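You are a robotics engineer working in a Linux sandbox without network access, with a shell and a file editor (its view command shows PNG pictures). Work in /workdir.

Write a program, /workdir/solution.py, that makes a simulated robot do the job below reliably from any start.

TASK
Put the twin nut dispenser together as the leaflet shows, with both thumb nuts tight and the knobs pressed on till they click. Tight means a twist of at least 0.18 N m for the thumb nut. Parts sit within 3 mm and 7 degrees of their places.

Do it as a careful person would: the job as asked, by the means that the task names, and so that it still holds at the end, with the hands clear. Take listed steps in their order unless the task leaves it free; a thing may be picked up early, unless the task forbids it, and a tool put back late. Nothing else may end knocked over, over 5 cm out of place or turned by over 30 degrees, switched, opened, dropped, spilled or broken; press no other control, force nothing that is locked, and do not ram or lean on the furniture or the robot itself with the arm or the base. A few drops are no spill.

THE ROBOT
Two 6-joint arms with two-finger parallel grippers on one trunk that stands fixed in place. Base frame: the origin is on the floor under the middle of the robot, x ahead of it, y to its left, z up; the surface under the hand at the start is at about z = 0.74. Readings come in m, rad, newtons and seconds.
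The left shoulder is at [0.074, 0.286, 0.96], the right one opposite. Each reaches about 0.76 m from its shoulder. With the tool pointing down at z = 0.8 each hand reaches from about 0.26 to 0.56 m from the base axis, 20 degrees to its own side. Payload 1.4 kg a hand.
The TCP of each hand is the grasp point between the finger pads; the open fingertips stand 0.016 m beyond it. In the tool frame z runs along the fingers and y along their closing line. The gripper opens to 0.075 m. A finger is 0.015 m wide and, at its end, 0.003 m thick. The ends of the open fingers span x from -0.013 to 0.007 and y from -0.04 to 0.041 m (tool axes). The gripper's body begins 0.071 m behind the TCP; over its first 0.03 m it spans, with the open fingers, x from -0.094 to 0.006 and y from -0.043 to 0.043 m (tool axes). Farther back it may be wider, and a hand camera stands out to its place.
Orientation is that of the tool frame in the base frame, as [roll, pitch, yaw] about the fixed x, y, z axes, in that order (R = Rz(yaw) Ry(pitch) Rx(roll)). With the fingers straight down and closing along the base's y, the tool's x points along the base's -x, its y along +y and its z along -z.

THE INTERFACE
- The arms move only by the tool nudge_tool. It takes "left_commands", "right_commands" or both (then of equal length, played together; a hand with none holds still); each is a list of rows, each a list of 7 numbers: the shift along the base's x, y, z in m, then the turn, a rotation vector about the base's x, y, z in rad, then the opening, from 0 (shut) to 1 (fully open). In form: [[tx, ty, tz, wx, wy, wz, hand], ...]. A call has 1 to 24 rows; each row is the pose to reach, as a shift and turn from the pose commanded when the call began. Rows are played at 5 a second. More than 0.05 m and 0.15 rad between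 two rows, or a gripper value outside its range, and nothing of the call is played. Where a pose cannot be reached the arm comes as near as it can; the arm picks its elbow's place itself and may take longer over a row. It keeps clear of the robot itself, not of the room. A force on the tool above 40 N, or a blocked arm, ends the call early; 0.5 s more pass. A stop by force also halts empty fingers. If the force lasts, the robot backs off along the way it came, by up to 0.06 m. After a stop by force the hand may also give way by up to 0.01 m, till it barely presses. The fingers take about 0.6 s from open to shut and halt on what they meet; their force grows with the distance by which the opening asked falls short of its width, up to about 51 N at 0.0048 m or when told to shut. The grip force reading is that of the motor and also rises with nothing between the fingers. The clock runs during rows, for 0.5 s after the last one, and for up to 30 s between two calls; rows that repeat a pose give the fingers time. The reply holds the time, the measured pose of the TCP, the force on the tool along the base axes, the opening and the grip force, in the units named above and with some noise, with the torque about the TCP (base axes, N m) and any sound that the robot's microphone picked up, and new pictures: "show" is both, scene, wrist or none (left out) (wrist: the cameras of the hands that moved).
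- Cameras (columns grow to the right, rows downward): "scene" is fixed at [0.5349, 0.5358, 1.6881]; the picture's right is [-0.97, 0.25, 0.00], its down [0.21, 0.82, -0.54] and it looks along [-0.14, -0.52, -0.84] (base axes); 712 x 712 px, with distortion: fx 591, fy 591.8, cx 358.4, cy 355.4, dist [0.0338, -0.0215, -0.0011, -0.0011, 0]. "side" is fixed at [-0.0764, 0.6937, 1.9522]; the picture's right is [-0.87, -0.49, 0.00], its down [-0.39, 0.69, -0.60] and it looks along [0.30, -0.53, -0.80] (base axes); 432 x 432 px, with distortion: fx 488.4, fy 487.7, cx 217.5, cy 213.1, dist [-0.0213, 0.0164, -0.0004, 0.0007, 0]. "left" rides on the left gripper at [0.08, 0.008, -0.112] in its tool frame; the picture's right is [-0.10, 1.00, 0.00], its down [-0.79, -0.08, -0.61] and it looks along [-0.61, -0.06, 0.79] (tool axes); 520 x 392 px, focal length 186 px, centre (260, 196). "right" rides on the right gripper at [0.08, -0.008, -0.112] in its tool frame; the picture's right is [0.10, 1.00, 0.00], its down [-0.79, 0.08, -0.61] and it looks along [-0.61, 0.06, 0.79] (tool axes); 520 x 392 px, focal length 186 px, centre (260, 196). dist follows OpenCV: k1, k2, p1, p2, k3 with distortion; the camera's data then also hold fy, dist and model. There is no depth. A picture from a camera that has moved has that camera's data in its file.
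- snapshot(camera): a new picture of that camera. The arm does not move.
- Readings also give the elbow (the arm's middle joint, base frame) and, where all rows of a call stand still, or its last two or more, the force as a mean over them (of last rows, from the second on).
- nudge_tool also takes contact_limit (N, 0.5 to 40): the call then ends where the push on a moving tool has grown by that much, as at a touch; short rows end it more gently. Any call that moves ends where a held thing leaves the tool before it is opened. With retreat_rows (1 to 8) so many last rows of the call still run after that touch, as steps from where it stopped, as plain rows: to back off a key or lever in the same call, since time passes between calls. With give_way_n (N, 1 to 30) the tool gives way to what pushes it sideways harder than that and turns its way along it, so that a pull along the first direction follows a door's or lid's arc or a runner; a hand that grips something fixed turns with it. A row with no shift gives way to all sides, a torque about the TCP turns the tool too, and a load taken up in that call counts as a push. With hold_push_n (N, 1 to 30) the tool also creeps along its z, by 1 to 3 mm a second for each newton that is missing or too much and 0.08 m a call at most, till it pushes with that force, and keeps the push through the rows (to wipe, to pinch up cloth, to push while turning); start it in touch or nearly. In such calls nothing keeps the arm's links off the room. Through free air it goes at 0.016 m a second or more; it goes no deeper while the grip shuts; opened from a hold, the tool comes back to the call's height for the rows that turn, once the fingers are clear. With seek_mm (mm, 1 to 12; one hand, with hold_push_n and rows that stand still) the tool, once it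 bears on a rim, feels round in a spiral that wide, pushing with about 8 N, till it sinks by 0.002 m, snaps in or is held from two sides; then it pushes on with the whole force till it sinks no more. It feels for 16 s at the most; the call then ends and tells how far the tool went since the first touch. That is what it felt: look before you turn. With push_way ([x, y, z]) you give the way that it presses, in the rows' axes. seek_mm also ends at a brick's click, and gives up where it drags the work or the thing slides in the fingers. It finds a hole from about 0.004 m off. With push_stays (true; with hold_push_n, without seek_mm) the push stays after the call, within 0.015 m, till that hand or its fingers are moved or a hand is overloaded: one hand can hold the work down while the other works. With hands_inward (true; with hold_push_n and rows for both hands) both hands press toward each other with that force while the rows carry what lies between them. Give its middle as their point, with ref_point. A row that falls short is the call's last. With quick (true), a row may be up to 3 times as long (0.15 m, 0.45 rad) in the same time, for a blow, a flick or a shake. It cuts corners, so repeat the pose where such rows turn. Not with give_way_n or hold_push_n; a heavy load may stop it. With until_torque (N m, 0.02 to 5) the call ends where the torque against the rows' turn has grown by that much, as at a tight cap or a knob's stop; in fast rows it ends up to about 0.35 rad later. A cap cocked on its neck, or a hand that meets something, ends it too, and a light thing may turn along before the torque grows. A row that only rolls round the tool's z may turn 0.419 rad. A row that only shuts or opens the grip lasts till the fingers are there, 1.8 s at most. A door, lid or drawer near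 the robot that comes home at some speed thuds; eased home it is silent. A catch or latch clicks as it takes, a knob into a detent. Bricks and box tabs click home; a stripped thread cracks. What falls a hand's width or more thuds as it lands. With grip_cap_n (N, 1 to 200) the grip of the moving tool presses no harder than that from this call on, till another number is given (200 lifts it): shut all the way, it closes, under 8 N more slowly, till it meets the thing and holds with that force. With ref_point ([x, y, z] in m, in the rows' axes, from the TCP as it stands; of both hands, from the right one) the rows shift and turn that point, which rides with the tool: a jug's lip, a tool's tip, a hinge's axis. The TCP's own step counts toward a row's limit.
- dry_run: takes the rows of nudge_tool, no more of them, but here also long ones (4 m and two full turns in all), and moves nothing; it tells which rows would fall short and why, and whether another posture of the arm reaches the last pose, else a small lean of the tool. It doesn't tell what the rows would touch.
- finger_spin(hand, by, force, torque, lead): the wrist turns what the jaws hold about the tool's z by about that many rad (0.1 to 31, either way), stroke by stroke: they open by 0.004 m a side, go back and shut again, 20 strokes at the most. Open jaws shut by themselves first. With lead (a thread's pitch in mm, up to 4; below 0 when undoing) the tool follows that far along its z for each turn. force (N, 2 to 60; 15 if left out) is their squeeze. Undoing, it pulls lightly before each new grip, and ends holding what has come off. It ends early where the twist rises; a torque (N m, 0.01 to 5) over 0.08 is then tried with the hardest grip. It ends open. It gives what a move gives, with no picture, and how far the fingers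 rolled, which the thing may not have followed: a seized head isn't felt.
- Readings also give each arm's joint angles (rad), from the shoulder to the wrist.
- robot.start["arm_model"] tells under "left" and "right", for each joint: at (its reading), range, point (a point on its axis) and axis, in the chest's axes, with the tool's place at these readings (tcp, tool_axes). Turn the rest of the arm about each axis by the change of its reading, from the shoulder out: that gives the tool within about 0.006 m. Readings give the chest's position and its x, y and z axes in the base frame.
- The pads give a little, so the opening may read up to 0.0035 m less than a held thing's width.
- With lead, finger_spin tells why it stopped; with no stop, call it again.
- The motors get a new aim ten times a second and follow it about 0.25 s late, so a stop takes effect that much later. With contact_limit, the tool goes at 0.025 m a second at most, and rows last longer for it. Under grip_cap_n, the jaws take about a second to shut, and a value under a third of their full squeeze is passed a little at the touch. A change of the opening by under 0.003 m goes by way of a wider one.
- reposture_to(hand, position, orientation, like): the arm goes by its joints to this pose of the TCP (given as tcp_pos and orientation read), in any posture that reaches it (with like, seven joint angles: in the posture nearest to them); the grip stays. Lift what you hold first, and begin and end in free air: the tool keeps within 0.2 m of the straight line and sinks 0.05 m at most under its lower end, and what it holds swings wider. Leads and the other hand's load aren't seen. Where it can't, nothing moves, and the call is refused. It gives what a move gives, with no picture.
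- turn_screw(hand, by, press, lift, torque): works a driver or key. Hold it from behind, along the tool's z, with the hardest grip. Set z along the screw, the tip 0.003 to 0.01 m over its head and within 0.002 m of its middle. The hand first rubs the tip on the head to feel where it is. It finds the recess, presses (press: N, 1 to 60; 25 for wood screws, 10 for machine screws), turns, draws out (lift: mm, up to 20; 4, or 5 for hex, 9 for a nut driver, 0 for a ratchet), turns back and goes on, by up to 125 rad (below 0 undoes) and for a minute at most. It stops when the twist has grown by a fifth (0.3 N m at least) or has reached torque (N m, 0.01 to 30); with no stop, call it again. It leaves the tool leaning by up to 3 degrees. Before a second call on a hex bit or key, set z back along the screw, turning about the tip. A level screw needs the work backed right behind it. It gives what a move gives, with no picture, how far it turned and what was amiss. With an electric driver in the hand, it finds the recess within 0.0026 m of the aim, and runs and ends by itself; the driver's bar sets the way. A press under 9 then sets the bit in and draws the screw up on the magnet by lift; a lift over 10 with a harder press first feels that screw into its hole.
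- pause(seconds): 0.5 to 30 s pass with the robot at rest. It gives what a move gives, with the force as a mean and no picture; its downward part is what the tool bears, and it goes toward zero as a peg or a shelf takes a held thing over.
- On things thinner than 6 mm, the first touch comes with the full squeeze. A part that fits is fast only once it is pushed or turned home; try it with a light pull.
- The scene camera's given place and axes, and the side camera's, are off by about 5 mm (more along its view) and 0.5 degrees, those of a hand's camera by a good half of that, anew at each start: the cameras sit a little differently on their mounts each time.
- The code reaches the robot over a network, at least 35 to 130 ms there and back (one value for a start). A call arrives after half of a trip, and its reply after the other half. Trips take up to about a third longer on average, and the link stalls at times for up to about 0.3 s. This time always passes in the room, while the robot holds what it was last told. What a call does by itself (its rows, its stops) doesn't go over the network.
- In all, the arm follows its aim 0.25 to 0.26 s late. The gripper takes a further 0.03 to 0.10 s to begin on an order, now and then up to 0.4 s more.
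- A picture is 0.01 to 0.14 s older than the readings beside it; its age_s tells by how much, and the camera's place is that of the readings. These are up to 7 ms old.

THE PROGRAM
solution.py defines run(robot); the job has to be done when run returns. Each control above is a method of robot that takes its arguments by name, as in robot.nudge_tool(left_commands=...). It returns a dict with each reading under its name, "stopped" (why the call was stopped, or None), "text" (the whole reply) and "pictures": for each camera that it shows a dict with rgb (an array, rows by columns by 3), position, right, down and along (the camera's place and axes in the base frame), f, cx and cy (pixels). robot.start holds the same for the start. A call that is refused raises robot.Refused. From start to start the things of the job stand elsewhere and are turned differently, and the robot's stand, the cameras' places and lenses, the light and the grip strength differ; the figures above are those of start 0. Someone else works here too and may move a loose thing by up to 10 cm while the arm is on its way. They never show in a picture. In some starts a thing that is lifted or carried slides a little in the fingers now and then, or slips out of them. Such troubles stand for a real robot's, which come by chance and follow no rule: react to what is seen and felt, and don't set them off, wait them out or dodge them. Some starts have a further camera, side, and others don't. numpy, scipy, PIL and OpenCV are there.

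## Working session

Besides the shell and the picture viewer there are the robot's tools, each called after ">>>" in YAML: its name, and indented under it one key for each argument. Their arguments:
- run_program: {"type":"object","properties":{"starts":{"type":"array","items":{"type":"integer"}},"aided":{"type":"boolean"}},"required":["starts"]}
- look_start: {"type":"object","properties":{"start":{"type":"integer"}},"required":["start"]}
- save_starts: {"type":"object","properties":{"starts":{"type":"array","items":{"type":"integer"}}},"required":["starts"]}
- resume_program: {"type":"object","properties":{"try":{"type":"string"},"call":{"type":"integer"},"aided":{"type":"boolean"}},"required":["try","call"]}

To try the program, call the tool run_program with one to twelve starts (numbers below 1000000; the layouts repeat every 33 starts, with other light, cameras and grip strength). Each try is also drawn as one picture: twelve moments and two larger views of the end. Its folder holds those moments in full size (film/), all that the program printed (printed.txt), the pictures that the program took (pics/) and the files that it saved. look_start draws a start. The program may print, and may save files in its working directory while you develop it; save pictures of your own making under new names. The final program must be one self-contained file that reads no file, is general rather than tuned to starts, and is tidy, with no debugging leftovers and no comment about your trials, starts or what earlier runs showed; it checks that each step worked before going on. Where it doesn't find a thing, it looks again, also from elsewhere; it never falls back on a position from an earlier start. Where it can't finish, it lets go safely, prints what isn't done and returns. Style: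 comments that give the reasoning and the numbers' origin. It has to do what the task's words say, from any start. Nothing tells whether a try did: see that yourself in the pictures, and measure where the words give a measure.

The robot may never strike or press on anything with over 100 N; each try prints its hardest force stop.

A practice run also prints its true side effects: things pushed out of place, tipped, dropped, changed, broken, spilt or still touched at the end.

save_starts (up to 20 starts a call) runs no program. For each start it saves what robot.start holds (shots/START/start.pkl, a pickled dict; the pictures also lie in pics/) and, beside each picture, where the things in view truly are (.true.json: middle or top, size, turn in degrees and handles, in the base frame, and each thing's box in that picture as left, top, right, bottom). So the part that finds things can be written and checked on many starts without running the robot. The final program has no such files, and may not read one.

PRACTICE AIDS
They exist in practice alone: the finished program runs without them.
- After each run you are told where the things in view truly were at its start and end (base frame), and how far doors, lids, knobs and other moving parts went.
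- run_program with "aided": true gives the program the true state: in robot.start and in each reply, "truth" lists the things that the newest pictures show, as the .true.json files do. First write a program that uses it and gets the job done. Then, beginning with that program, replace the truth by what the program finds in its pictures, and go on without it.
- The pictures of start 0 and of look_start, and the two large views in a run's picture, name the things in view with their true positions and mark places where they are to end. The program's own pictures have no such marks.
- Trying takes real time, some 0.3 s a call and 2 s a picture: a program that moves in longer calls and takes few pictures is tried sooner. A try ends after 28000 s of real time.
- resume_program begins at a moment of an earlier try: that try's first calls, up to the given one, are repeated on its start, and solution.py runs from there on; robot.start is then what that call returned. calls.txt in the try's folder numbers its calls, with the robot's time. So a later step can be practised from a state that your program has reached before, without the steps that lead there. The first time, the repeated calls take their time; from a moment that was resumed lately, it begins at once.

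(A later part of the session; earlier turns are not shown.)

```bash
cd /workdir; cat src/25_arm.py src/50_plan.py
```

```text
# ------------------------------------------------------------------ what is known, and how well

class Node:
    """Something with a pose that the pictures can correct. Its errors fill one slot of the shared covariance."""

    slot, trust = slice(0, 0), 1.0

    def motion(self):
        """How the node moves (about the base's origin) with each of the estimated errors."""
        J = self.parent.motion() if self.parent else np.zeros((6, Belief.SIZE))
        J[:, self.slot] += adjoint(self.pose())[:, :self.slot.stop - self.slot.start]
        return J

    def __init__(self, local, parent=None):
        self.local, self.parent = local, parent

    def pose(self):
        return self.parent.pose() @ self.local if self.parent else self.local

    def correct(self, step):
        self.local = self.local @ stepped(step)

    def root(self):
        return self.parent.root() if self.parent else self


class Body(Node):
    """A thing on the table. trust tells how well the latest pictures bore it out; at 0 its place is not known."""

    def __init__(self, kind, local, parent=None):
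        super().__init__(local, parent)
        self.kind, self.trust = kind, 0.0

    def middle(self):
        return apply(self.pose(), self.kind.middle)

    def shape(self):
        return self.kind.mesh, self.pose()


class Belief:
    """One Kalman filter over the arms' errors, the cameras' mounts and the parts' poses."""

    SIZE = 2 * 21 + 6 * (4 + 20)

    def __init__(self):
        self.P = np.zeros((self.SIZE, self.SIZE))
        self.nodes = []

    def add(self, node, sd):
        start = self.nodes[-1].slot.stop if self.nodes else 0
        node.slot = slice(start, start + len(sd))
        self.nodes.append(node)
        self.loosen(node, sd)
        return node

    def forget(self, node, sd, about=None):
        self.P[node.slot], self.P[:, node.slot] = 0, 0
        self.loosen(node, sd, about)

    def loosen(self, node, sd, about=None):
        """Adds doubt: sd is given in the node's own axes, or in those of the pose about."""
        root = np.diag(sd) if about is None else adjoint(inverse(node.pose()) @ about) * sd
        self.P[node.slot, node.slot] += root @ root.T

    def correct(self, change):
        for node in self.nodes:
            node.correct(change[node.slot])

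    def attach(self, body, parent, pose):
        """From now on the body, at this pose, moves with this parent (None: the table)."""
        F = np.eye(self.SIZE)
        F[body.slot] = adjoint(inverse(pose)) @ (body.motion() - (parent.motion() if parent else 0))
        self.P = F @ self.P @ F.T
        body.parent, body.local = parent, inverse(parent.pose()) @ pose if parent else pose

    def impose(self, body, pose, sd, about):
        """Takes in that the body has this pose on its parent; sd is infinite where that is not known."""
        rows = adjoint(inverse(about) @ body.pose()) / sd[:, None]
        miss = step_of(inverse(about) @ pose @ inverse(body.pose()) @ about) / sd
        H = np.zeros_like(self.P)
        H[body.slot, body.slot] = rows.T @ rows
        self.P = self.narrowed(H)
        self.correct(self.P[:, body.slot] @ rows.T @ miss)

    def narrowed(self, information):
        P = np.linalg.solve(np.eye(self.SIZE) + self.P @ information, self.P)
        return (P + P.T) / 2


# ------------------------------------------------------------------ the arms
# Lengths and joint ranges are those of robot.start["arm_model"]; the left arm mirrors the right.

LIMITS = np.array([[-2.583, 3.019], [-1.536, 2.059], [0.035, 3.054], [-1.536, 1.536], [0.035, 3.107], [-2.059, 2.059]])
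UPPER, FORE, CRANK, WRIST = 0.264, 0.245, 0.06, 0.074
DOWN = turned(np.pi * EY)
FLANGE = at(-44, 0, -166.3) @ DOWN
OPEN = 0.075
# Measured on this robot, joint by joint: how far the command has to lead (rad) before friction lets the joint
# follow, how far from its aim the joint then comes to rest, and its torque (N m) for each rad that it trails.
BAND = np.array([7, 17, 12, 12, 10, 8]) * 1e-3
SCATTER = np.array([2.5, 4, 6, 3, 2.5, 2]) * 1e-3
STIFFNESS = np.array([80, 80, 80, 10, 10, 10])
# A finger as the hand's camera shows it, in mm: z, x of its far edge, y of its inner and outer face.
FIN = [(-66, -85, 3.5, 26.5), (-50, -63, 3, 24), (-25, -42, 2, 14.3), (-12, -29, 1, 7.7), (-4, -21, 0.3, 6.2),
       (6, -13, 0.1, 4.1), (14.4, -4, 0, 2.5)]
FINGERS = [Kind("finger", [loft(BLACK, *[rectangle(6.2 - x, y1 - y0, z, (6.2 + x) / 2, s * (y0 + y1) / 2)
                                         for z, x, y0, y1 in FIN]),
                           block(VAGUE, -96, 9, *sorted((0, s * 32)), -82, -62)]) for s in (1, -1)]
# Boxes round the upper arm, forearm, wrist and hand, to tell what they hide in a picture.
HIDING = {1: Mesh(block(VAGUE, -50, 50, -55, 55, -50, 310)), 2: Mesh(block(VAGUE, -50, 290, -48, 48, -20, 110)),
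          3: Mesh(block(VAGUE, -50, 105, -50, 50, -115, 45)),
          5: Mesh(block(VAGUE, -96, 10, -48, 48, -108, -66), block(VAGUE, -84, -4, -40, 40, -175, -100))}
CAMERA_CASE = Mesh(block(VAGUE, 0, 102, -26, 26, -145, -92))
# Balls (x, y, z, radius) that fill the same links and one finger, to keep them clear of the room.
BALLS = {
    1: [(0, 0, z, 50) for z in (0, 90, 180, 264)],
    2: [(x, 0, 60, 42) for x in (60, 120, 180, 245)],
    3: [(0, 0, -50, 42), (62, 0, -74, 42)],
    5: [(x, y, -87, 17) for x in (-10, -44, -78) for y in (-28, 0, 28)]
    + [(-44, 0, -122, 36), (-44, 0, -160, 36), (84, 0, -117, 22), (50, 0, -125, 12), (20, 0, -130, 12)]}
FIN_BALLS = np.array([(x, (y0 + y1) / 2, z, (y1 - y0) / 2) for z, far, y0, y1 in [*FIN, (-38, -53, 2.5, 19)]
                      for x in np.linspace(far + (y1 - y0) / 2, 6.2 - (y1 - y0) / 2, 3)]) * MM
# The robot's own deck, pole and the arms' feet, in the base frame.
TRUNK = np.array([(-150, 160, -470, 470, 740, 830), (-100, 0, -50, 50, 830, 1700),
                  (15, 105, 255, 345, 830, 930), (15, 105, -345, -255, 830, 930)])
TRUNK_SHAPE = Mesh(*[block(VAGUE, *box) for box in TRUNK]), np.eye(4)


def links(side, q):
    """Frames of the six links for joint angles q (or a stack of them); the last is the tool's."""
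    q = np.moveaxis(q, -1, 0)
    frames = [hinge(2, side * q[0], (0.06, -0.3 * side, 0.96))]
    for joint in (hinge(1, q[1], (0.02, 0, 0)), hinge(1, q[2] - np.pi / 2, (0, 0, UPPER)),
                  hinge(1, q[3] - np.pi / 2, (FORE, 0, CRANK)), hinge(0, side * (np.pi / 2 - q[4]), (0, 0, -WRIST)),
                  hinge(2, -side * q[5]) @ FLANGE):
        frames.append(frames[-1] @ joint)
    return frames


def angles(side, T):
    """Joint angles for tool poses T, and the length that the arm has to spare (below 0: out of reach)."""
    T = T @ inverse(FLANGE)
    x, y, z = np.moveaxis(T[..., :3, 3] - (0.06, -0.3 * side, 0.96), -1, 0)
    azimuth = np.arctan2(y, x)
    T = hinge(2, -azimuth) @ T
    pitch, lean = np.arctan2(T[..., 0, 2], T[..., 2, 2]), -np.arcsin(np.clip(T[..., 1, 2], -1, 1))
    T = hinge(0, -lean) @ hinge(1, -pitch) @ T
    out, up = np.hypot(x, y) + WRIST * np.sin(pitch) - 0.02, z + WRIST * np.cos(pitch)
    far, fore = np.hypot(out, up), np.hypot(FORE, CRANK)
    shoulder = np.arctan2(out, up) - np.arccos(np.clip((UPPER ** 2 + far ** 2 - fore ** 2) / (2 * UPPER * far), -1, 1))
    elbow = np.arccos(np.clip((far ** 2 - UPPER ** 2 - fore ** 2) / (2 * UPPER * fore), -1, 1)) + np.arctan2(CRANK, FORE)
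    q = [side * azimuth, shoulder, elbow, wrap(pitch - shoulder - elbow + np.pi), np.pi / 2 - side * lean,
         -side * np.arctan2(T[..., 1, 0], T[..., 0, 0])]
    return np.stack(q, -1), UPPER + fore - far


def levers(q):
    """How strongly the arm's weight bends the shoulder, elbow and wrist."""
    fore = q[..., 1] + q[..., 2] - np.pi / 2
    hand = -0.12 * np.sin(fore + q[..., 3] - np.pi / 2)
    reach = FORE * np.cos(fore) + CRANK * np.sin(fore)
    zero = np.zeros_like(hand)
    return np.stack([zero, UPPER * np.sin(q[..., 1]) + 0.6 * reach + 0.3 * hand, reach + 0.6 * hand, hand, zero, zero], -1)


class Arm(Node):
    """Where an arm truly is for its readings: its foot, its joints' zeros and their bending are estimated,
    and a last small error at the tool (the wobble) that fades as the arm moves on."""

    PRIOR = np.r_[spread(10, 0.8), np.array([2, 2, 2, 3.5, 2.5, 2.5]) * DEG, [0.06] * 3, np.zeros(6)]
    WOBBLE = spread(0.9, 0.3)

    def __init__(self, name, reply):
        self.name, self.side = name, 1 if name == "right" else -1
        self.parent = self.held = self.grip = None
        self.foot = np.array([0.06, -0.3 * self.side, 0.96])
        self.errors = np.zeros(21)
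        self.read(reply)
        self.command, self.opening = self.q.copy(), min(self.width, OPEN)
        # How far each joint hangs off its command and how far friction makes it trail, with their covariance.
        self.sag, self.band = np.zeros(6), BAND.copy()
        self.doubt = [np.eye(2) * (0.2 * band) ** 2 for band in BAND]

    def read(self, reply):
        self.told = frame(reply[self.name + "_tcp_pos"],
                          Rotation.from_euler("xyz", reply[self.name + "_orientation"]).as_matrix())
        # The tool's pose is given with more digits than the joints' angles are.
        self.q = angles(self.side, self.told)[0]
        self.width = reply[self.name + "_width"]

    def holds(self):
        return self.width > 0.4 * self.grip.width

    def correct(self, step):
        self.errors = self.errors + step

    def base(self):
        return shifted(stepped(self.errors[:6]), self.foot) @ frame(-self.foot)

    def bent(self, q):
        return self.errors[6:12] + levers(q) * np.r_[0, self.errors[12:15], 0, 0]

    def frames(self, q):
        base = self.base()
        frames = [base @ link for link in links(self.side, q + self.bent(q))]
        return frames[:5] + [frames[5] @ stepped(self.errors[15:])]

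    def tool(self, q):
        return self.frames(q)[5]

    def pose(self):
        return self.tool(self.q)

    def solve(self, T):
        """The readings at which the tool truly is at T, and the reach to spare."""
        true, spare = angles(self.side, inverse(self.base()) @ T @ inverse(stepped(self.errors[15:])))
        return true - self.bent(true - self.bent(true)), spare

    def screws(self, q):
        """The motion about the base's origin for a turn of each joint."""
        frames = self.frames(q)
        frames[5] = frames[5] @ inverse(FLANGE)
        signs = self.side, 1, 1, 1, -self.side, -self.side
        return np.array([s * adjoint(T)[:, 3 + axis] for T, axis, s in zip(frames, (2, 1, 1, 1, 0, 2), signs)]).T

    def steering(self, pose):
        """How a pose that rides on the tool moves, in its own axes, for a turn of each joint."""
        return adjoint(inverse(pose)) @ self.screws(self.q)

    def motion(self):
        screws = self.screws(self.q)
        J = np.zeros((6, Belief.SIZE))
        J[:, self.slot] = np.c_[adjoint(frame(self.foot)), screws, (screws * levers(self.q))[:, 1:4], adjoint(self.pose())]
        return J

    def fingers(self):
        return [Body(kind, frame(s * self.width / 2 * EY), self) for kind, s in zip(FINGERS, (1, -1))]

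    def shapes(self, own_camera):
        frames = self.frames(self.q)
        return ([(mesh, frames[k]) for k, mesh in HIDING.items()] + [finger.shape() for finger in self.fingers()]
                + [(CAMERA_CASE, frames[5])] * (not own_camera))

    def balls(self, q, width):
        """Centres and radii of the balls that fill the arm; the fingers' come last."""
        frames = self.frames(q)
        groups = [(frames[k], np.array(balls) * MM) for k, balls in BALLS.items()]
        groups += [(frames[5], (FIN_BALLS + (0, width / 2, 0, 0)) * (1, s, 1, 1)) for s in (1, -1)]
        return (np.concatenate([apply(T, balls[:, :3]) for T, balls in groups], -2),
                np.concatenate([balls[:, 3] for _, balls in groups]))


# ------------------------------------------------------------------ keeping clear

def skin(kind):
    """Points all over a part's boxes, 30 mm apart at the most."""
    return np.vstack([np.stack(np.meshgrid(*[np.linspace(a, b, 2 + int((b - a) / 0.03)) for a, b in box]), -1)
                      .reshape(-1, 3) for box in kind.boxes])


class Room:
    """All that one arm has to keep clear of: the table, the robot, and the bodies but for those left out."""

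    def __init__(self, world, arm, without=(), extra=(), other_arm=True):
        self.arm = arm
        placed_kinds = [(b.kind, b.pose()) for b in world.bodies if b not in without and b.root() is not arm]
        boxes = [(T @ frame(box.mean(1)), np.diff(box)[:, 0] / 2, kind.period == 0)
                 for kind, T in [*placed_kinds, *extra] for box in kind.boxes]
        self.poses, self.halves, self.round = (np.array(x) for x in zip(*boxes))
        self.other = next(a.balls(a.q, a.width) for a in world.arms.values() if a is not arm) if other_arm else None

    def distance(self, points):
        """Distance of each point (last axis x, y, z) from the nearest body or the table."""
        flat = points.reshape(-1, 3)
        least = flat[:, 2] - TABLE
        for T, half, is_round in zip(self.poses, self.halves, self.round):
            extent = abs(T[:3, :3]) @ half + 0.09
            near = np.flatnonzero(np.all(abs(flat - T[:3, 3]) < extent, axis=1))
            if len(near):
                local = (flat[near] - T[:3, 3]) @ T[:3, :3]
                gap = abs(local) - half
                if is_round:
                    gap = np.c_[np.hypot(local[:, 0], local[:, 1]) - half[0], gap[:, 2]]
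                outside = np.linalg.norm(np.maximum(gap, 0), axis=1) + np.minimum(gap.max(1), 0)
                least[near] = np.minimum(least[near], outside)
        return least.reshape(points.shape[:-1])

    def clearance(self, q, width, load=None):
        """Free room round the arm at each of the readings q. load is a held part's kind and pose in the tool.
        The fingers are placed more exactly than the rest, which counts as thicker."""
        centres, radii = self.arm.balls(q, width)
        hand = len(BALLS[1])
        centres, radii = centres[:, hand:], radii[hand:] + 5 * MM * (radii[hand:] > 11.9 * MM)
        if load:
            points = apply(self.arm.tool(q) @ load[1], skin(load[0]))
            centres, radii = np.concatenate([centres, points], 1), np.r_[radii, np.zeros(points.shape[1])]
        free = self.distance(centres)
        for box in TRUNK.reshape(-1, 3, 2) * MM:
            gap = np.maximum(abs(centres - box.mean(1)) - np.diff(box)[:, 0] / 2, 0)
            free = np.minimum(free, np.linalg.norm(gap, axis=2) - 0.01)
        free = (free - radii).min(1)
        if self.other:
            spots, sizes = (x[self.other[1] > 0.011] for x in self.other)
            squares = (centres ** 2).sum(2)[..., None] - 2 * centres @ spots.T + (spots ** 2).sum(1)
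            free = np.minimum(free, (np.sqrt(np.maximum(squares, 0)) - sizes - radii[:, None]).min((1, 2)) - 0.015)
        return free


def strain(q, spare):
    """A cost that grows as an arm nears its full reach or a joint's end, and is infinite beyond."""
    margin = np.minimum(q - LIMITS[:, 0], LIMITS[:, 1] - q).min(-1)
    cost = 1.5 * ramp(spare, 0.05, 0.008) ** 2 + ramp(margin, 0.3, 0.06) ** 2 + 0.08 * q[..., 5] ** 2
    return np.where((spare > 0.008) & (margin > 0.06) & (abs(q[..., 0]) < 1.9), cost + 0.1 * (q[..., 4] - 1.57) ** 2, np.inf)


def posture_cost(room, poses, shifts, width):
    """The cost of working at each of the tool poses and at these shifts from them."""
    q, spare = room.arm.solve(np.array([shifted(poses, shift) for shift in shifts]))
    cost = strain(q, spare).max(0)
    fit = np.flatnonzero(np.isfinite(cost))
    if len(fit):
        free = room.clearance(q[:, fit].reshape(-1, 6), width).reshape(len(shifts), -1)
        # The fingertips may come near the table, so the poses are judged a little higher up.
        free = free.min(0)
        cost[fit] += np.where(free > 0.5 * MM, 1.5 * ramp(free, 8 * MM, 0) ** 2, np.inf)
    return cost


def between(a, b, step=0.06):
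    return np.linspace(a, b, 2 + int(abs(b - a).max() / step))


def route(room, start, goal, width, load=None):
    """Readings to pass on the way from start to goal: the shortest of some detours that keeps 25 mm clear,
    or as much as the two ends allow. Also gives by how much it falls short of that."""
    arm = room.arm

    def exits(q):
        T = arm.tool(q)
        back = T[:3, 2]
        shifts = [d * way for d in (0.04, 0.09, 0.16) for way in (EZ, -back, (EZ - back) * 0.7, -back * (1, 1, 0))]
        near, spare = arm.solve(np.array([shifted(T, shift) for shift in shifts]))
        raised = [q - (0, a, 0, 0, 0, 0) for a in (0.12, 0.25, 0.45)]
        folded = [np.r_[q[0], a, b, c, np.pi / 2, q[5] * k] for a, b, c in ((-0.2, 1.75, 1.1), (-0.6, 2.2, 1.0)) for k in (1, 0)]
        return [q, *near[np.isfinite(strain(near, spare))], *raised, *folded]

    ends = arm.tool(np.array([start, goal]))[:, :3, 3]
    given = room.clearance(np.array([start, goal]), width, load)

    def shortfall(a, b):
        q = between(a, b)
        away = np.linalg.norm(arm.tool(q)[:, None, :3, 3] - ends, axis=2)
        needed = np.minimum(0.025, (given - 2 * MM + 0.2 * away).min(1))
        return max((needed - room.clearance(q, width, load)).max(), 0)

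    def length(a, b):
        return np.max(abs(b - a) * (1.5, 1.5, 1.2, 1, 1, 1)) + 0.2 * norm(b - a)

    outs = [(q, shortfall(start, q)) for q in exits(start)]
    ins = [(q, shortfall(q, goal)) for q in exits(goal)]
    ways = sorted(((length(start, a) + length(a, b) + length(b, goal) + 300 * max(lack_a, lack_b), i, j)
                   for i, (a, lack_a) in enumerate(outs) for j, (b, lack_b) in enumerate(ins)))
    best = np.inf, None, None
    for cost, i, j in ways:
        if cost >= best[0]:
            break
        lack = shortfall(outs[i][0], ins[j][0])
        if cost + 300 * lack < best[0]:
            best = cost + 300 * lack, [outs[i][0], ins[j][0], goal], max(lack, outs[i][1], ins[j][1])
    return best[1:]


# ------------------------------------------------------------------ grips

class Grip:
    """A way to hold a part: the fingers close to width round the point (x, y), with their tips at height tip
    (mm, the part's axes). The tool leans by tilt toward yaw, which is across the closing line."""

    def __init__(self, tip, width, tilt, yaw=90, x=0, y=0, gap=10, cost=0.0):
        lean = tilt * DEG
        below = 9 * np.cos(lean) + (7.4 if tilt > 0 else 3) * abs(np.sin(lean))
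        # The middle of the fingertip's pad is 7 mm beyond the TCP.
        self.T = at(x, y, tip + below) @ hinge(2, yaw * DEG) @ hinge(1, -lean) @ DOWN @ at(1, 0, -7)
        self.width, self.opening = width * MM, min((width + 2 * gap) * MM, OPEN)
        self.ajar = min(self.opening, self.width + 0.012)
        self.tilt, self.cost = tilt, cost + ((tilt - 12) / 45) ** 2


def leaning(first, last, **how):
    return [Grip(tilt=tilt, **how) for tilt in range(first, last + 1, 6)]


LID_GRIPS = leaning(-6, 66, tip=13.5, width=35.2) + leaning(-6, 66, tip=13.5, width=13, yaw=0)
TICKET_GRIPS = (leaning(-30, 66, tip=24, width=54)
                + [g for yaw in (0, 180) for g in leaning(0, 66, tip=28, width=3.4, yaw=yaw, cost=0.5)])
TICKETS = RED_TICKET, GREEN_TICKET
GRIPS = {
    CUP: leaning(-6, 60, tip=27, width=54),
    # With a finger in each square hole, the plate hangs in balance and the camera sees both studs.
    PLATE: leaning(-6, 54, tip=2, width=62.4),
    NUT: leaning(0, 54, tip=3.5, width=24.6),
    HOUSING: leaning(-6, 66, tip=44, width=58)
    + [g for x in (-16, 16) for g in leaning(-6, 66, tip=44, width=48, yaw=0, x=x, cost=1)],
    # By the two upper vanes: the lower ones leave the fingers no room in the housing.
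    WHEEL: leaning(-6, 54, tip=7, width=21.7, gap=8) + leaning(-6, 54, tip=7, width=21.7, gap=8, yaw=-90),
    KNOB: leaning(-30, 54, tip=3.5, width=28.5),
    HOPPER: leaning(-6, 78, tip=88, width=55.3, yaw=0)
    + leaning(-6, 66, tip=88, width=2.5, x=41.5, gap=12, cost=0.5) + leaning(-6, 66, tip=88, width=2.5, x=-41.5, gap=12, cost=0.5),
    RED_LID: LID_GRIPS, GREEN_LID: LID_GRIPS, RED_TICKET: TICKET_GRIPS, GREEN_TICKET: TICKET_GRIPS}


def likenesses(kind):
    """The turns about its z that leave a part as it was."""
    return hinge(2, np.arange(0, 2 * np.pi - 0.01, kind.period or 15 * DEG))


def grip_costs(room, kind, pose, shift, release):
    """For each grip, the cost of holding a part at this pose and a shift from it, and the best of its like poses."""
    poses, grips = pose @ likenesses(kind), GRIPS[kind]
    costs = np.full((len(grips), len(poses)), np.inf)
    widths = np.array([g.ajar if release else g.opening for g in grips])
    for width in set(widths):
        rows = np.flatnonzero(widths == width)
        tools = np.array([poses @ grips[k].T for k in rows])
        costs[rows] = posture_cost(room, tools.reshape(-1, 4, 4), [0 * EZ, shift], width).reshape(len(rows), -1)
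    return costs.min(1), poses[costs.argmin(1)]


# ------------------------------------------------------------------ carrying

HOVER = 0.018


class Seat:
    """Where a part belongs on its parent, and how far (mm) it travels there after it could first touch."""

    def __init__(self, kind, parent, local, entry):
        self.kind, self.parent, self.local, self.entry, self.body = kind, parent, local, entry * MM, None

    def pose(self):
        return self.parent.pose() @ self.local

    def offset(self, body):
        return step_of(inverse(self.pose()) @ body.pose())


def free_spots(world, body):
    """Places on the table with room for a body, spread before the two arms."""
    reach = np.linalg.norm(body.kind.mesh.points[:, :2], axis=1).max()
    x0, x1, y0, y1 = world.table
    grid = np.mgrid[max(x0, 0.19) + reach + 0.015:0.6:0.015, max(y0 + 0.1, -0.6):min(y1 - 0.1, 0.6):0.015].reshape(2, -1).T
    others = np.vstack([apply(b.pose(), skin(b.kind))[:, :2] for b in world.bodies if b is not body])
    free = KDTree(others).query(grid)[0] - reach
    spots = []
    for wish in (0.36, 0), (0.27, 0), (0.36, 0.16), (0.36, -0.16), (0.42, 0.35), (0.42, -0.35), (0.52, 0.2), (0.52, -0.2):
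        cost = np.linalg.norm(grid - wish, axis=1) / 0.1 + 1.5 * ramp(free, 0.06, 0.012) + 99 * (free < 0.012)
        if cost.min() < 9 and all(norm(grid[cost.argmin()] - spot) > 0.04 for spot in spots):
            spots.append(grid[cost.argmin()])
    return spots


class Carriage:
    """Plans how a part gets to its seat: by which arm and grip, and where it is put down to be taken anew."""

    def __init__(self, world, body, shunned):
        self.world, self.body = world, body
        self.rooms = [Room(world, arm, [body], other_arm=False) for arm in world.arms.values()]
        self.holds = [(arm, grip) for arm in world.arms.values() for grip in GRIPS[body.kind]]
        self.own = np.array([grip.cost + 0.4 * shunned.count((body, arm, grip)) for arm, grip in self.holds])
        self.taking, self.here = self.costs(body.pose())

    def costs(self, pose, shift=0.035 * EZ, release=False):
        return [np.concatenate(x) for x in zip(*[grip_costs(room, self.body.kind, pose, shift, release) for room in self.rooms])]

    def placing(self, seat):
        return self.costs(seat.pose(), (seat.entry + HOVER) * seat.pose()[:3, 2], True)

    def direct(self, seat):
        return (self.taking + self.own + self.placing(seat)[0]).min()

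    def stations(self):
        """Poses on the table, each with its costs and like poses."""
        kind = self.body.kind
        return [self.costs(planar(x, y, TABLE + kind.rest, yaw)) for x, y in free_spots(self.world, self.body)
                for yaw in np.arange(0, kind.period - 0.01 if kind.period else 0.1, 30 * DEG)]

    def first_leg(self, seat, detour):
        """Arm, grip, the like pose to take the part at and the one to bring it to, and whether that is its seat.
        detour is the cost of putting it down on the way."""
        ahead, there = self.placing(seat)
        final = np.ones(len(ahead), bool)
        if (self.taking + self.own + ahead).min() > detour + 0.5 and self.body.kind not in TICKETS:
            stations = self.stations()
            for _ in range(3):
                for (costs, poses), onward in [(station, (station[0] + self.own + ahead).min()) for station in stations]:
                    better = costs + detour + onward < ahead
                    ahead[better], there[better], final[better] = (costs + detour + onward)[better], poses[better], False
        total = self.taking + self.own + ahead
        k = total.argmin()
        if np.isinf(total[k]):
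            raise Trouble("no grip takes the %s to its place" % self.body.kind.name)
        return (*self.holds[k], self.here[k], there[k], final[k])
```

```bash
cd /workdir; cat src/60_motion.py src/65_eyes.py
```

```text
# ------------------------------------------------------------------ moving

SUBSETS = [np.flatnonzero([k >> j & 1 for j in range(6)]) for k in range(1, 64)]


def row_lengths(arm, q, shift, turn):
    """The tool's steps between readings q, in rows that may shift and turn by so much."""
    tools = links(arm.side, q)[5]
    shifts = np.linalg.norm(np.diff(tools[:, :3, 3], axis=0), axis=1)
    turns = Rotation.from_matrix(tools[1:, :3, :3] @ tools[:-1, :3, :3].transpose(0, 2, 1)).magnitude()
    return np.maximum(shifts / shift, turns / turn)


class Trouble(Exception):
    """A step did not work out."""


class Mover:
    """Moves the arms through readings, and keeps the world's picture up to date."""

    def __init__(self, robot, world):
        self.robot, self.world = robot, world
        self.reply, self.pictures, self.heard = robot.start, dict(robot.start["pictures"]), ""

    def send(self, commands, openings, **options):
        """One call that plays joint commands and openings, both given arm by arm."""
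        rows = {arm.name + "_commands": self.rows(arm, commands[arm], openings[arm]).tolist() for arm in commands}
        self.reply = self.robot.nudge_tool(**rows, **options)
        self.world.read(self.reply)
        self.pictures = dict(self.reply.get("pictures") or {})
        self.heard += str(self.reply.get("heard", ""))
        for arm in commands:
            arm.command, arm.opening = commands[arm][-1], openings[arm][-1]
        if self.reply["stopped"]:
            # A stop makes the measured pose the commanded one.
            for arm in commands:
                arm.command = arm.q.copy()
            raise Trouble(self.reply["stopped"])
        if any(arm.held and not arm.holds() for arm in commands):
            raise Trouble("the fingers are empty")

    @staticmethod
    def rows(arm, commands, openings):
        tools = links(arm.side, np.vstack([arm.command, *commands]))[5]
        steps = np.array([difference(T, tools[0]) for T in tools])
        for before, step in zip(steps, steps[1:]):
            # Past half a turn, the rotation vector has to grow on instead of flipping over.
            if before[3:] @ step[3:] < -4:
                step[3:] *= 1 - 2 * np.pi / norm(step[3:])
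        return np.c_[steps[1:], np.clip(np.asarray(openings) / OPEN, 0, 1)]

    def play(self, arm, commands, openings=None, show="none", **options):
        """Plays joint commands, in as many calls as they need."""
        scale = 3 if options.get("quick") else 1
        openings = np.broadcast_to(arm.opening if openings is None else openings, len(commands))
        commands = np.vstack([arm.command, *commands])
        parts = np.ceil(row_lengths(arm, commands, 0.048 * scale, 0.146 * scale) + 1e-9).astype(int)
        commands = np.vstack([np.linspace(a, b, n + 1)[1:] for a, b, n in zip(commands, commands[1:], parts)])
        openings = np.repeat(openings, parts)
        while len(commands):
            # Rotation vectors lie the farther apart the longer they are.
            turns = self.rows(arm, commands[:24], openings[:24])[:, 3:6]
            long = np.linalg.norm(np.diff(turns, axis=0), axis=1) > 0.149 * scale
            count = long.argmax() + 1 if long.any() else len(turns)
            if 8 < count < len(commands) < count + 3:
                count -= 3
            self.send({arm: commands[:count]}, {arm: openings[:count]}, show=show if count == len(commands) else "none", **options)
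            commands, openings = commands[count:], openings[count:]

    @staticmethod
    def paced(arm, stations, speed):
        """Readings row by row along straight lines between the stations; speed is a share of the most allowed."""
        fine = np.vstack([between(a, b, 0.02) for a, b in zip(stations, stations[1:])])
        steps = np.maximum(row_lengths(arm, fine, 0.036, 0.105), abs(np.diff(fine, axis=0)).max(1) / 0.16)
        time = np.r_[0, np.cumsum(steps / speed + 1e-9)]
        # The first and the last row are the shorter, to ease the arm in and out.
        count = int(np.ceil(time[-1] + (time[-1] > 1.5)))
        weights = np.ones(count)
        weights[[0, -1]] = 0.5 if count > 2 else 1
        ticks = np.cumsum(weights) / weights.sum() * time[-1]
        return np.array([np.interp(ticks, time, joint) for joint in fine.T]).T

    @staticmethod
    def led(arm, path):
        """Commands for a path of readings: each joint's leads by its friction, in the way that it has to go."""
        commands, place = [], arm.q.copy()
        for q in path:
            moving = abs(q - place) > 1.5e-3
            commands.append(np.where(moving, q + np.sign(q - place) * arm.band, place) + arm.sag)
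            place = np.where(moving, q, place)
        return np.array(commands)

    @staticmethod
    def learn(arm, ways):
        """A joint that came to rest in free air, going one way, shows its sag plus or minus its friction."""
        for j in np.flatnonzero(ways):
            h = np.array([1, ways[j]])
            P = arm.doubt[j] + np.diag([(0.12 * BAND[j]) ** 2, (0.08 * BAND[j]) ** 2])
            gain = P @ h / (h @ P @ h + SCATTER[j] ** 2)
            miss = np.clip(arm.command[j] - arm.q[j] - arm.sag[j] - ways[j] * arm.band[j], -2 * BAND[j], 2 * BAND[j])
            arm.sag[j] += gain[0] * miss
            arm.band[j] = np.clip(arm.band[j] + gain[1] * miss, 0.5 * BAND[j], 1.8 * BAND[j])
            arm.doubt[j] = P - np.outer(gain, h @ P)

    def follow(self, arm, stations, speed=1.0, free=True, **options):
        path = np.vstack([arm.q, self.paced(arm, [arm.q, *stations], speed)])
        commands = self.led(arm, path[1:])
        # A picture is a little older than the readings, so the arm has to be at rest before it.
        self.play(arm, np.vstack([commands, commands[-1]]) if "show" in options else commands, **options)
        last = path[-1] - path[-2]
        self.learn(arm, free * np.sign(last) * (abs(last) > 1.5e-3))

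    def line(self, arm, *goals, speed=0.4, **options):
        """Takes the tool straight through true poses."""
        poses = [nudged(a, difference(b, a) * t) for a, b in zip([arm.pose(), *goals], goals) for t in np.linspace(0.2, 1, 5)]
        self.follow(arm, np.clip(arm.solve(np.array(poses))[0], *(LIMITS + (0.02, -0.02)).T), speed, **options)

    def steer(self, arm, goal, held, slack, stroke=None, gap=0.0, tries=4):
        """Takes a pose that rides on the tool (held) to within slack of a goal; tells how far from it that was.

        A joint that moves stops a little off its aim, so only those joints move that mend more than they spoil.
        With a stroke (joint turns), it is the end of that stroke that counts, and the pose waits a gap above it."""
        first = None
        for _ in range(tries):
            pose = arm.pose() @ held
            J, M = arm.steering(pose), np.eye(6)
            if stroke is not None:
                M[:, 2] = -(J @ stroke) / (J @ stroke)[2]
                M[2, 2] = 1
            miss = M @ step_of(inverse(goal) @ pose) - (0, 0, gap, 0, 0, 0)
            first = norm(miss[:3]) if first is None else first
            miss, J = miss / slack, M @ J / slack[:, None]
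            best, change = miss @ miss - 0.5, np.zeros(6)
            for joints in SUBSETS:
                A = J[:, joints]
                turn = np.linalg.solve(A.T @ A + np.eye(len(joints)) * 60, -A.T @ miss)
                cost = np.sum((miss + A @ turn) ** 2) + np.sum((A * SCATTER[joints]) ** 2) + 60 * turn @ turn
                if cost < best:
                    best, change = cost, turn @ np.eye(6)[joints]
            if miss @ miss < 1.5 or abs(change).max() < 1.5e-3:
                break
            self.follow(arm, [arm.q + change], 0.3)
        return first

    def travel(self, arm, goal, opening=None, **options):
        """Takes the tool to a true pose, round all that stands in the way."""
        load = (arm.held.kind, arm.held.local) if arm.held else None
        stations, lack = route(Room(self.world, arm), arm.q, arm.solve(goal)[0], max(arm.width, opening or 0), load)
        if lack > 0.012:
            raise Trouble("no free way for the %s arm" % arm.name)
        self.follow(arm, stations, openings=opening, **options)

    def withdraw(self, arm, distance=0.045, **options):
        """Takes the open fingers away from what they held, along the clearest line."""
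        T, room = arm.pose(), Room(self.world, arm)
        ways = [way / norm(way) for way in (EZ, EZ - T[:3, 2], -T[:3, 2], 0.01 * EZ - T[:3, 2] * (1, 1, 0))]

        def worth(way):
            q, spare = arm.solve(np.array([shifted(T, t * distance * way) for t in (0.2, 0.4, 0.7, 1)]))
            return np.minimum(room.clearance(q, arm.width), 0.01).sum() - 0.02 * min(strain(q, spare).max() / 4, 1)

        self.line(arm, shifted(T, distance * max(ways, key=worth)), speed=0.5, **options)

    def both(self, goals, **options):
        """Takes the two empty hands straight to their goals, high over the table."""
        ends = {arm: angles(arm.side, goal)[0] for arm, goal in zip(self.world.arms.values(), goals)}
        count = max(len(self.paced(arm, [arm.q, q], 1)) for arm, q in ends.items())
        commands = {arm: self.led(arm, np.linspace(arm.q, q, count + 1)[1:]) for arm, q in ends.items()}
        for rows in np.array_split(np.arange(count), 1 + count // 22):
            self.send({arm: commands[arm][rows] for arm in ends}, {arm: [OPEN] * len(rows) for arm in ends},
                      **(options if rows[-1] == count - 1 else {"show": "none"}))

    def fingers(self, arm, opening, **options):
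        self.play(arm, [arm.command], opening, **options)


# ------------------------------------------------------------------ looking

def polar(arm, azimuth, radius, height, tilt):
    """A tool pose in front of an arm's foot; the azimuth (degrees) counts away from the other arm."""
    return (frame(arm.foot * (1, 1, 0)) @ hinge(2, -arm.side * azimuth * DEG) @ frame((radius, 0, height))
            @ hinge(1, -tilt * DEG) @ DOWN)


# From these poses the hands' cameras cover the table, and pass 0.1 m above the tallest part.
SURVEY = [(-45, 0.30, 1.0, 0), (-15, 0.36, 1.02, 12), (10, 0.24, 0.98, -5), (30, 0.36, 1.02, 12), (60, 0.30, 1.0, 0)]
PARK = 35, 0.2, 1.05, 10


class Eyes(Mover):
    def look(self, camera, *watched, fingers=False):
        """Takes in the last reply's picture from this camera, or else a new one."""
        picture = self.pictures.pop(camera, None) or self.robot.snapshot(camera=camera)["pictures"][camera]
        self.view, seen = self.world.absorb(camera, picture, watched, fingers)
        return seen

    def park(self, *arms):
        for arm in arms:
            if norm(arm.pose()[:3, 3] - polar(arm, *PARK)[:3, 3]) > 0.05:
                self.travel(arm, polar(arm, *PARK))

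    def use(self, arm):
        """Gets the other arm out of the way."""
        self.park(*[other for other in self.world.arms.values() if other is not arm])

    def overview(self, least):
        """Searches the pictures of the fixed cameras."""
        for camera in "scene", "side":
            if camera in self.robot.start["pictures"]:
                self.look(camera)
                self.world.discover(self.view, least)

    def tour(self, least, done=lambda: False):
        """Searches the table with both hands' cameras."""
        arms = self.world.arms
        for poses in zip(SURVEY, SURVEY[::-1]):
            if not done():
                self.both([polar(arm, *pose) for arm, pose in zip(arms.values(), poses)], show="wrist")
                for name in arms:
                    self.look(name, fingers=True)
                    self.world.discover(self.view, least)

    def inspect(self, point, least):
        """Searches round a point of the table from close by."""
        arm = min(self.world.arms.values(), key=lambda a: norm((point - a.foot)[:2]))
        x, y, _ = point - arm.foot
        self.use(arm)
        # The camera looks 37 degrees ahead of the fingers.
        pose = polar(arm, np.clip(-arm.side * np.arctan2(y, x) / DEG, -80, 80), np.clip(np.hypot(x, y) - 0.12, 0.2, 0.44), 0.94, 0)
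        room = Room(self.world, arm)
        for rise in 0, 0.05, 0.1:
            if room.clearance(arm.solve(shifted(pose, rise * EZ)[None])[0], OPEN)[0] > 0.03:
                self.travel(arm, shifted(pose, rise * EZ), OPEN, show="wrist")
                self.look(arm.name)
                self.world.discover(self.view, least)
                break

    def survey(self):
        """The first look round: it finds the kit, and shows how the arms and cameras differ from their readings."""
        world = self.world
        self.overview(0.55)
        for name in world.arms:
            self.look(name, fingers=True)
        self.both([polar(arm, *PARK) for arm in world.arms.values()], show="scene")
        self.overview(0.55)
        self.tour(0.55)
        for body in world.missing(world.SURE):
            if 0 < body.trust <= world.SURE and body.kind not in SCENERY:
                self.inspect(body.middle(), 0.55)
        self.locate(world.missing())

    def locate(self, bodies):
        """Looks until these bodies are found: where they were last, from the fixed cameras, then all over."""
        world = self.world

        def lost():
            return [body.root() for body in bodies if not body.root().trust]

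        for least in 0.55, 0.42, 0.3:
            for body in lost():
                if body in lost() and body.middle()[2] > TABLE / 2:
                    self.inspect(body.middle(), least)
            if lost():
                self.park(*world.arms.values())
                self.overview(least)
                self.tour(least, lambda: not lost())
        if [body for body in lost() if body.kind is not LEAFLET]:
            raise Trouble("cannot find the " + lost()[0].kind.name)
```

```bash
cd /workdir; cat src/70_hands.py src/80_job.py
```

```text
# ------------------------------------------------------------------ taking and placing parts

# For each part: the squeeze (N), and how near (mm, along its x and y) it is brought to its seat before it is
# let in. That is a little under half of what the seat and its chamfers catch.
HANDLING = {CUP: (15, 1.0, 1.0), PLATE: (38, 0.8, 0.8), NUT: (30, 0.7, 0.7), HOUSING: (25, 1.2, 1.2),
            WHEEL: (18, 1.4, 0.8), KNOB: (38, 0.8, 0.8), HOPPER: (25, 1.1, 1.1), RED_LID: (25, 1.2, 1.2),
            GREEN_LID: (25, 1.2, 1.2), RED_TICKET: (10, 0.7, 0.9), GREEN_TICKET: (10, 0.7, 0.9)}
GAP = 4 * MM


class Hands(Eyes):
    def approach(self, arm, body, grip):
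        """Brings the open fingers round a part, having seen from just above it that it is still there."""
        def above(margin):
            T = body.pose() @ grip.T
            top = apply(body.pose(), body.kind.mesh.points)[:, 2].max()
            return shifted(T, (max(top - apply(T, (0, 0, 0.016))[2], 0) + margin) * EZ)

        self.use(arm)
        expected, lost = body.middle(), self.world.missing()
        self.travel(arm, above(0.025), grip.opening, show="wrist")
        if self.look(arm.name, body).get(body, 1) < 0.4 and not body.parent:
            body.trust = 0
        if self.world.missing() != lost:
            self.world.discover(self.view, 0.55)
            raise Trouble("something has been moved")
        if self.world.review(self.view, body) or norm(body.middle() - expected) > 0.02:
            raise Trouble("the %s lies otherwise than it seemed" % body.kind.name)
        self.line(arm, above(0.008), body.pose() @ grip.T)
        self.steer(arm, body.pose() @ grip.T, np.eye(4), spread((2, 3, 1.8), 3), tries=3)

    def shut(self, arm, body, grip):
        self.fingers(arm, 0, grip_cap_n=HANDLING[body.kind][0])
        if abs(arm.width - grip.width) > min(4 * MM, 0.6 * grip.width):
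            self.world.stir(body)
            raise Trouble("the fingers missed the " + body.kind.name)

    def pick(self, arm, body, grip):
        self.approach(arm, body, grip)
        self.shut(arm, body, grip)
        belief, tool = self.world.belief, arm.pose()
        body.source = body.parent and Seat(body.kind, body.parent, body.local, 10)
        belief.attach(body, arm, body.pose())
        arm.held, arm.grip = body, grip
        # The part squares itself to the pads.
        belief.loosen(body, spread((1, 5, 0.3), (4, 1, 8)), tool)
        belief.impose(body, tool @ inverse(grip.T), spread((np.inf, 0.8, np.inf), (1, np.inf, 1)), tool)
        self.line(arm, shifted(tool, 0.035 * EZ), show="wrist")
        self.watch(arm, 0.2)

    def watch(self, arm, slide, *others):
        """Looks at the held part, which may have slid a little."""
        self.world.stir(arm.held, slide)
        return self.look(arm.name, arm.held, *others).get(arm.held, 1)

    def let_go(self, arm):
        arm.held = None
        self.play(arm, [arm.q + arm.sag] * 2, [0, arm.grip.ajar])

    def put_down(self, arm, pose):
        body = arm.held
        self.travel(arm, shifted(pose, 0.025 * EZ) @ inverse(body.local), show="wrist")
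        self.watch(arm, 0.3)
        self.line(arm, shifted(pose, -3 * MM * EZ) @ inverse(body.local), speed=0.25, free=False)
        place = shifted(pose, (body.pose() - pose)[:3, 3] * (1, 1, 0))
        self.let_go(arm)
        self.world.lay(body, place, 3, 3)
        body.trust = self.world.SURE
        self.withdraw(arm, show="wrist")
        self.look(arm.name, body)

    @staticmethod
    def aim(arm, seat, height):
        """The tool's pose that holds its part this far out of the seat."""
        return seat.pose() @ frame(height * EZ) @ inverse(arm.held.local)

    @staticmethod
    def stroke(arm):
        """The joints' turns that take the held part a metre along its z. Upward, the shoulder does it alone:
        what the other joints have been steered to is then kept."""
        pose = arm.held.pose()
        J = arm.steering(pose)
        return np.eye(6)[1] / J[2, 1] if pose[2, 2] > 0.7 else np.linalg.solve(J, np.eye(6)[2])

    def line_up(self, arm, seat, aside):
        """Brings the held part to just before its seat, by eye. One camera judges distance worst, so after
        a miss the part is brought aside (mm) along the line of sight."""
        kind = seat.kind
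        _, x, y = HANDLING[kind]
        size = kind.radius / MM
        slack = spread((x, y, 1.8), np.array([min(1.5 / size, 0.035)] * 2 + [1.2 * y / size if kind.period else 0.3]) / DEG)
        sight = apply(inverse(seat.pose()), self.world.cameras[arm.name].pose()[:3, 3]) * (1, 1, 0)
        mouth = frame(seat.entry * EZ + aside * MM * sight / norm(sight) * (x, y, 0))
        self.line(arm, self.aim(arm, seat, seat.entry + GAP + 2 * MM), speed=0.3)
        self.steer(arm, seat.pose() @ mouth, arm.held.local, 2 * slack, self.stroke(arm), GAP, 2)
        for _ in range(3):
            self.watch(arm, 0.12, seat.parent)
            if self.steer(arm, seat.pose() @ mouth, arm.held.local, slack, self.stroke(arm), GAP, 6) < 4 * MM:
                break

    def rub(self, arm, push):
        """Pushes the held part in with this force (N), while a force that is just enough to stir the wrist circles
        round it: so it slides down a chamfer."""
        t = np.arange(13)
        side = np.interp(t, (0, 10, 12), (0.9, 1.7, 0))
        twist = 0.2 * np.sin(1.9 * t) * (t < 11) * (arm.held.kind.period > 0)
        loads = np.c_[side * np.cos(1.2 * t), side * np.sin(1.2 * t), np.full(13, -push), np.zeros((13, 2)), twist]
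        lead = -0.6 * np.sign(self.stroke(arm)) * (abs(self.stroke(arm)) > 0.7) * arm.band
        self.play(arm, arm.q + arm.sag + lead + loads @ arm.steering(arm.held.pose()) / STIFFNESS)

    def enter(self, arm, seat):
        """Lets the part into the mouth of its seat, and feels for it if the part comes down on the rim."""
        def entered():
            return seat.offset(arm.held)[2] < seat.entry - 3.5 * MM

        self.follow(arm, [arm.q + self.stroke(arm) * (seat.entry - seat.offset(arm.held)[2] - 6 * MM)], 0.12, free=False)
        if not entered():
            self.rub(arm, 3)
        return entered()

    def sink(self, arm, seat):
        """Takes a part that has entered to the bottom of its seat."""
        for shake in False, True:
            if shake:
                self.rub(arm, 3.5)
            self.line(arm, self.aim(arm, seat, -3 * MM), speed=0.25, free=False, show="wrist")
            self.watch(arm, 0.3, seat.parent)
            offset = seat.offset(arm.held)
            if offset[2] < 3.5 * MM:
                break
        # What is this far in and upright will drop the rest of the way.
        return offset[2] < max(3.5 * MM, seat.entry - 0.014) and norm(offset[:2]) < 5 * MM

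    def press(self, arm, seat):
        """Presses a knob along its shaft till it clicks. That takes some 4 N; from about 9 N on the stand would tip."""
        self.line(arm, self.aim(arm, seat, 2 * MM), speed=0.15, free=False)
        for force in 2, 3.5, 5, 6.5, 8:
            if "snap" in self.heard:
                break
            ahead = self.led(arm, [arm.q - 2 * MM * self.stroke(arm)])[0] - force * arm.steering(arm.held.pose())[2] / STIFFNESS
            self.play(arm, [(arm.command + ahead) / 2, ahead, ahead])
        return "snap" in self.heard

    def insert(self, arm, seat):
        body, self.heard = arm.held, ""
        self.travel(arm, self.aim(arm, seat, seat.entry + HOVER), show="wrist")
        self.watch(arm, 0.25, seat.parent)
        for aside in 0, 1.4, -1.4, 0, 3, -3:
            if not self.world.stand.trust:
                raise Trouble("the stand has been moved")
            self.line_up(arm, seat, aside)
            if self.enter(arm, seat) and (self.press if seat.kind is KNOB else self.sink)(arm, seat):
                break
            out = seat.entry + 0.012 - seat.offset(body)[2]
            self.line(arm, shifted(arm.pose(), out * seat.pose()[:3, 2]), speed=0.3, show="wrist")
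            self.world.stir(seat.parent, 0.2)
            self.watch(arm, 0.6, seat.parent)
        else:
            raise Trouble("the %s does not go in" % seat.kind.name)
        self.let_go(arm)
        body.parent, body.local = seat.parent, seat.local
        self.world.belief.forget(body, spread(1.5, (2, 8, 2) if seat.kind is WHEEL else 2))
        self.withdraw(arm, show="both")

    def sweep(self, nut):
        """The arm, grip and stretch of yaws that turn a nut the farthest in one stroke, clockwise from above."""
        best, yaws = (0.5,), -np.arange(48) * 15 * DEG
        for arm in self.world.arms.values():
            room = Room(self.world, arm, [nut], other_arm=False)
            for grip in GRIPS[NUT]:
                poses = nut.pose() @ hinge(2, yaws) @ grip.T
                costs = np.tile(posture_cost(room, poses[:24], [0 * EZ, 0.035 * EZ], grip.opening), 2)
                onward = (costs[1:] < 2.5) & (abs(np.diff(arm.solve(poses)[0], axis=0)).max(1) < 0.5)
                for first in np.flatnonzero(costs[:24] < 2.5):
                    steps = np.argmin(np.r_[onward[first:first + 14], False])
                    worth = steps - grip.tilt / 12 - costs[first:first + steps + 1].mean()
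                    if steps > 1 and worth + 9 > best[0]:
                        best = worth + 9, arm, grip, yaws[first], steps * 15 * DEG
        if len(best) == 1:
            raise Trouble("no room to turn the thumb nut")
        return best[1:]

    def swing(self, arm, nut, grip, start, end, speed):
        """Commands that take the tool round a nut from one yaw to another."""
        path = self.paced(arm, arm.solve(nut.pose() @ hinge(2, np.linspace(start, end, 15)) @ grip.T)[0], speed)
        return self.led(arm, [*path, path[-1]])

    def tighten(self, nut, bottom):
        """Screws a nut down its 6 turns of 1 mm. At the end the pads slip on it, at about 0.4 N m: that is twice
        the twist asked for, and too little to turn the stand. The joints' friction reads as up to 0.16 N m.

        Slipping pads soon roll off the nut, so the last turns go bit by bit, and the twist is read after each."""
        arm, grip, first, span = self.sweep(nut)
        self.world.belief.attach(nut, nut.parent, nut.pose() @ hinge(2, first))
        self.approach(arm, nut, grip)
        left = bottom.offset(nut)[2] / MM
        while True:
            self.shut(arm, nut, grip)
            near = left - span / (2 * np.pi) < 0.5
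            yaws = -np.r_[0, np.linspace(20 * DEG, span, int(span / (45 * DEG)) + 1)] if near else (0, -span)
            for start, end in zip(yaws, yaws[1:]):
                self.play(arm, self.swing(arm, nut, grip, start, end, 1.6 if near else 2.2), quick=True)
                left -= (start - end) / (2 * np.pi)
                twist = self.reply[arm.name + "_moment"][2]
                if twist > 0.19:
                    break
            nut.local[2, 3] = bottom.local[2, 3] + max(left, 0) * MM
            # The proof is a high twist at the very start of a new grip.
            tight = near and start == 0 and twist > 0.27
            if tight or left < -2.5:
                break
            self.play(arm, [arm.command, *self.swing(arm, nut, grip, end, 0, 3.2)], grip.opening, quick=True)
            self.steer(arm, nut.pose() @ grip.T, np.eye(4), spread((2.5, 3, 2.2), 4), tries=2)
        self.play(arm, [arm.q + arm.sag] * 2, [0, grip.opening])
        self.world.stir(self.world.stand, 0.15)
        self.world.belief.loosen(nut, spread((0, 0, 2), 0))
        self.withdraw(arm, show="both")
        self.look(arm.name, self.world.stand)
        return tight


# ------------------------------------------------------------------ the job

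class Job(Hands):
    def __init__(self, robot):
        super().__init__(robot, World(robot.start))
        self.seats, self.shunned, self.detours = [], [], []

    def steps(self):
        """The seats, step by step as the leaflet has them. Left is at -x."""
        stand = self.world.stand

        def pair(kinds, x, y, z, entry):
            return [Seat(kind, stand, at(s * x, y, z), entry) for s, kind in zip((-1, 1), kinds)]

        yield pair([CUP] * 2, STATION, 0, DECK, 7)
        yield [Seat(PLATE, stand, at(0, 0, POST_TOP), STUD_TOP - POST_TOP)]
        # A nut slides on as far as the thread's beginning.
        yield pair([NUT] * 2, STUD, 0, STUD_TOP - 6, 6)
        yield pair([HOUSING] * 2, STATION, 0, PLATE_TOP - 23, 23)
        wheels = pair([WHEEL] * 2, STATION, 0, 124.6, 31)
        yield wheels
        yield [Seat(KNOB, seat.body, at(0, -32, 0) @ hinge(0, np.pi / 2), 12.7) for seat in wheels]
        hoppers = pair([HOPPER] * 2, STATION, 0, 130, 8)
        yield hoppers
        yield [Seat(kind, seat.body, at(0, 0, 100), 8) for kind, seat in zip((RED_LID, GREEN_LID), hoppers)]
        yield pair(TICKETS, STATION, -57, DECK, 10)

    def loose(self, kind):
        return [body for body in self.world.of(kind) if all(seat.body is not body for seat in self.seats)]

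    def match(self, seats):
        """The plan for the part to fetch next, and its seat: twins go where the two of them get most easily."""
        plans = {body: Carriage(self.world, body, self.shunned) for seat in seats for body in self.loose(seat.kind)}
        costs = {(body, seat): min(plans[body].direct(seat), 6 + 9 * np.isinf(plans[body].taking).all())
                 for seat in seats for body in self.loose(seat.kind)}

        def total(pair):
            return 1.01 * costs[pair] + sum(cost for (b, s), cost in costs.items() if b is not pair[0] and s is not pair[1])

        body, seat = min(costs, key=total)
        return plans[body], seat

    def advance(self, seats):
        """Carries one part one leg of its way."""
        world = self.world
        self.locate([body for body in world.kit if body.kind is not LEAFLET and (body.root() is not world.rack or body.kind in TICKETS)])
        plan, seat = self.match(seats)
        body = plan.body
        arm, grip, here, there, final = plan.first_leg(seat, 3 + 2 * self.detours.count(body))
        world.belief.attach(body, body.parent, here)
        if final:
            seat.local = inverse(seat.parent.pose()) @ there
        self.shunned.append((body, arm, grip))
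        self.pick(arm, body, grip)
        if not final:
            self.detours.append(body)
            self.put_down(arm, there)
            return
        self.insert(arm, seat)
        self.confirm(arm, body, seat)
        seat.body = body

    def confirm(self, arm, body, seat):
        """Sees that a part which has just been let go sits in its seat."""
        quality = self.look(arm.name, body).get(body, 1)
        afar = self.look("scene").get(body, 0)
        offset = seat.offset(body)
        tilt = norm(offset[[3, 5]] if seat.kind is WHEEL else offset[3:5])
        if quality < 0.3 and afar < 0.3:
            self.mislay(body)
            raise Trouble("the %s is not in its seat" % seat.kind.name)
        if quality > 0.6 and seat.kind is not KNOB and (offset[2] > 3.5 * MM or norm(offset[:2]) > 4.5 * MM or tilt > 7 * DEG):
            raise Trouble("the %s sits askew" % seat.kind.name)
        self.world.belief.impose(body, seat.pose(), spread((1.2, 1.2, 0.4), (1, 8, 1.5) if seat.kind is WHEEL else (1, 1, 2)), seat.pose())

    def mislay(self, body):
        x, y, _ = body.middle()
        self.world.lay(body, planar(x, y, TABLE + body.kind.rest, 0), 30, 0)
        body.trust = 0

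    def recover(self):
        """After a mishap: empties the hands and takes them clear."""
        for arm in self.world.arms.values():
            body = arm.held
            if body and not arm.holds():
                arm.held = None
                self.mislay(body)
                self.fingers(arm, arm.grip.opening)
            elif body and body.kind in TICKETS:
                self.insert(arm, body.source)
            elif body:
                plan, k = Carriage(self.world, body, []), GRIPS[body.kind].index(arm.grip)
                k = plan.holds.index((arm, arm.grip))
                costs, poses = min(plan.stations(), key=lambda station: station[0][k] + 0.02 * norm((station[1][k] - body.pose())[:3, 3]))
                self.put_down(arm, poses[k])
            elif arm.opening == 0:
                self.fingers(arm, min(arm.width + 0.016, OPEN))
                self.withdraw(arm)

    def persist(self, action, *arguments):
        """Does something, clearing up and trying anew after each mishap."""
        for _ in range(6):
            try:
                self.recover()
                return action(*arguments)
            except Trouble as trouble:
                last = trouble
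        raise last

    def screw(self, seat):
        nut = seat.body
        bottom = Seat(NUT, seat.parent, shifted(seat.local, -6 * MM * EZ), 0)
        if not self.tighten(nut, bottom) or bottom.offset(nut)[2] > 2.5 * MM:
            raise Trouble("the thumb nut is not tight")
        seat.local = bottom.local
        self.world.belief.impose(nut, bottom.pose(), spread(0.3, (0.5, 0.5, np.inf)), bottom.pose())

    def assemble(self):
        self.survey()
        for seats in self.steps():
            self.seats += seats
            for _ in range(12):
                empty = [seat for seat in seats if not seat.body]
                if not empty:
                    break
                self.persist(self.advance, empty)
                for seat in empty:
                    if seat.body and seat.kind is NUT:
                        self.persist(self.screw, seat)
            else:
                raise Trouble("the %s does not get to its place" % empty[0].kind.name)

    def finish(self):
        self.persist(self.park, *self.world.arms.values())


def run(robot):
    cv2.setNumThreads(1)
    job = Job(robot)
    try:
        job.assemble()
        print("The dispenser is put together.")
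    except Trouble as trouble:
        print("Not finished: %s. In place so far: %s." % (trouble, ", ".join(s.kind.name for s in job.seats if s.body) or "nothing"))
    job.finish()
```

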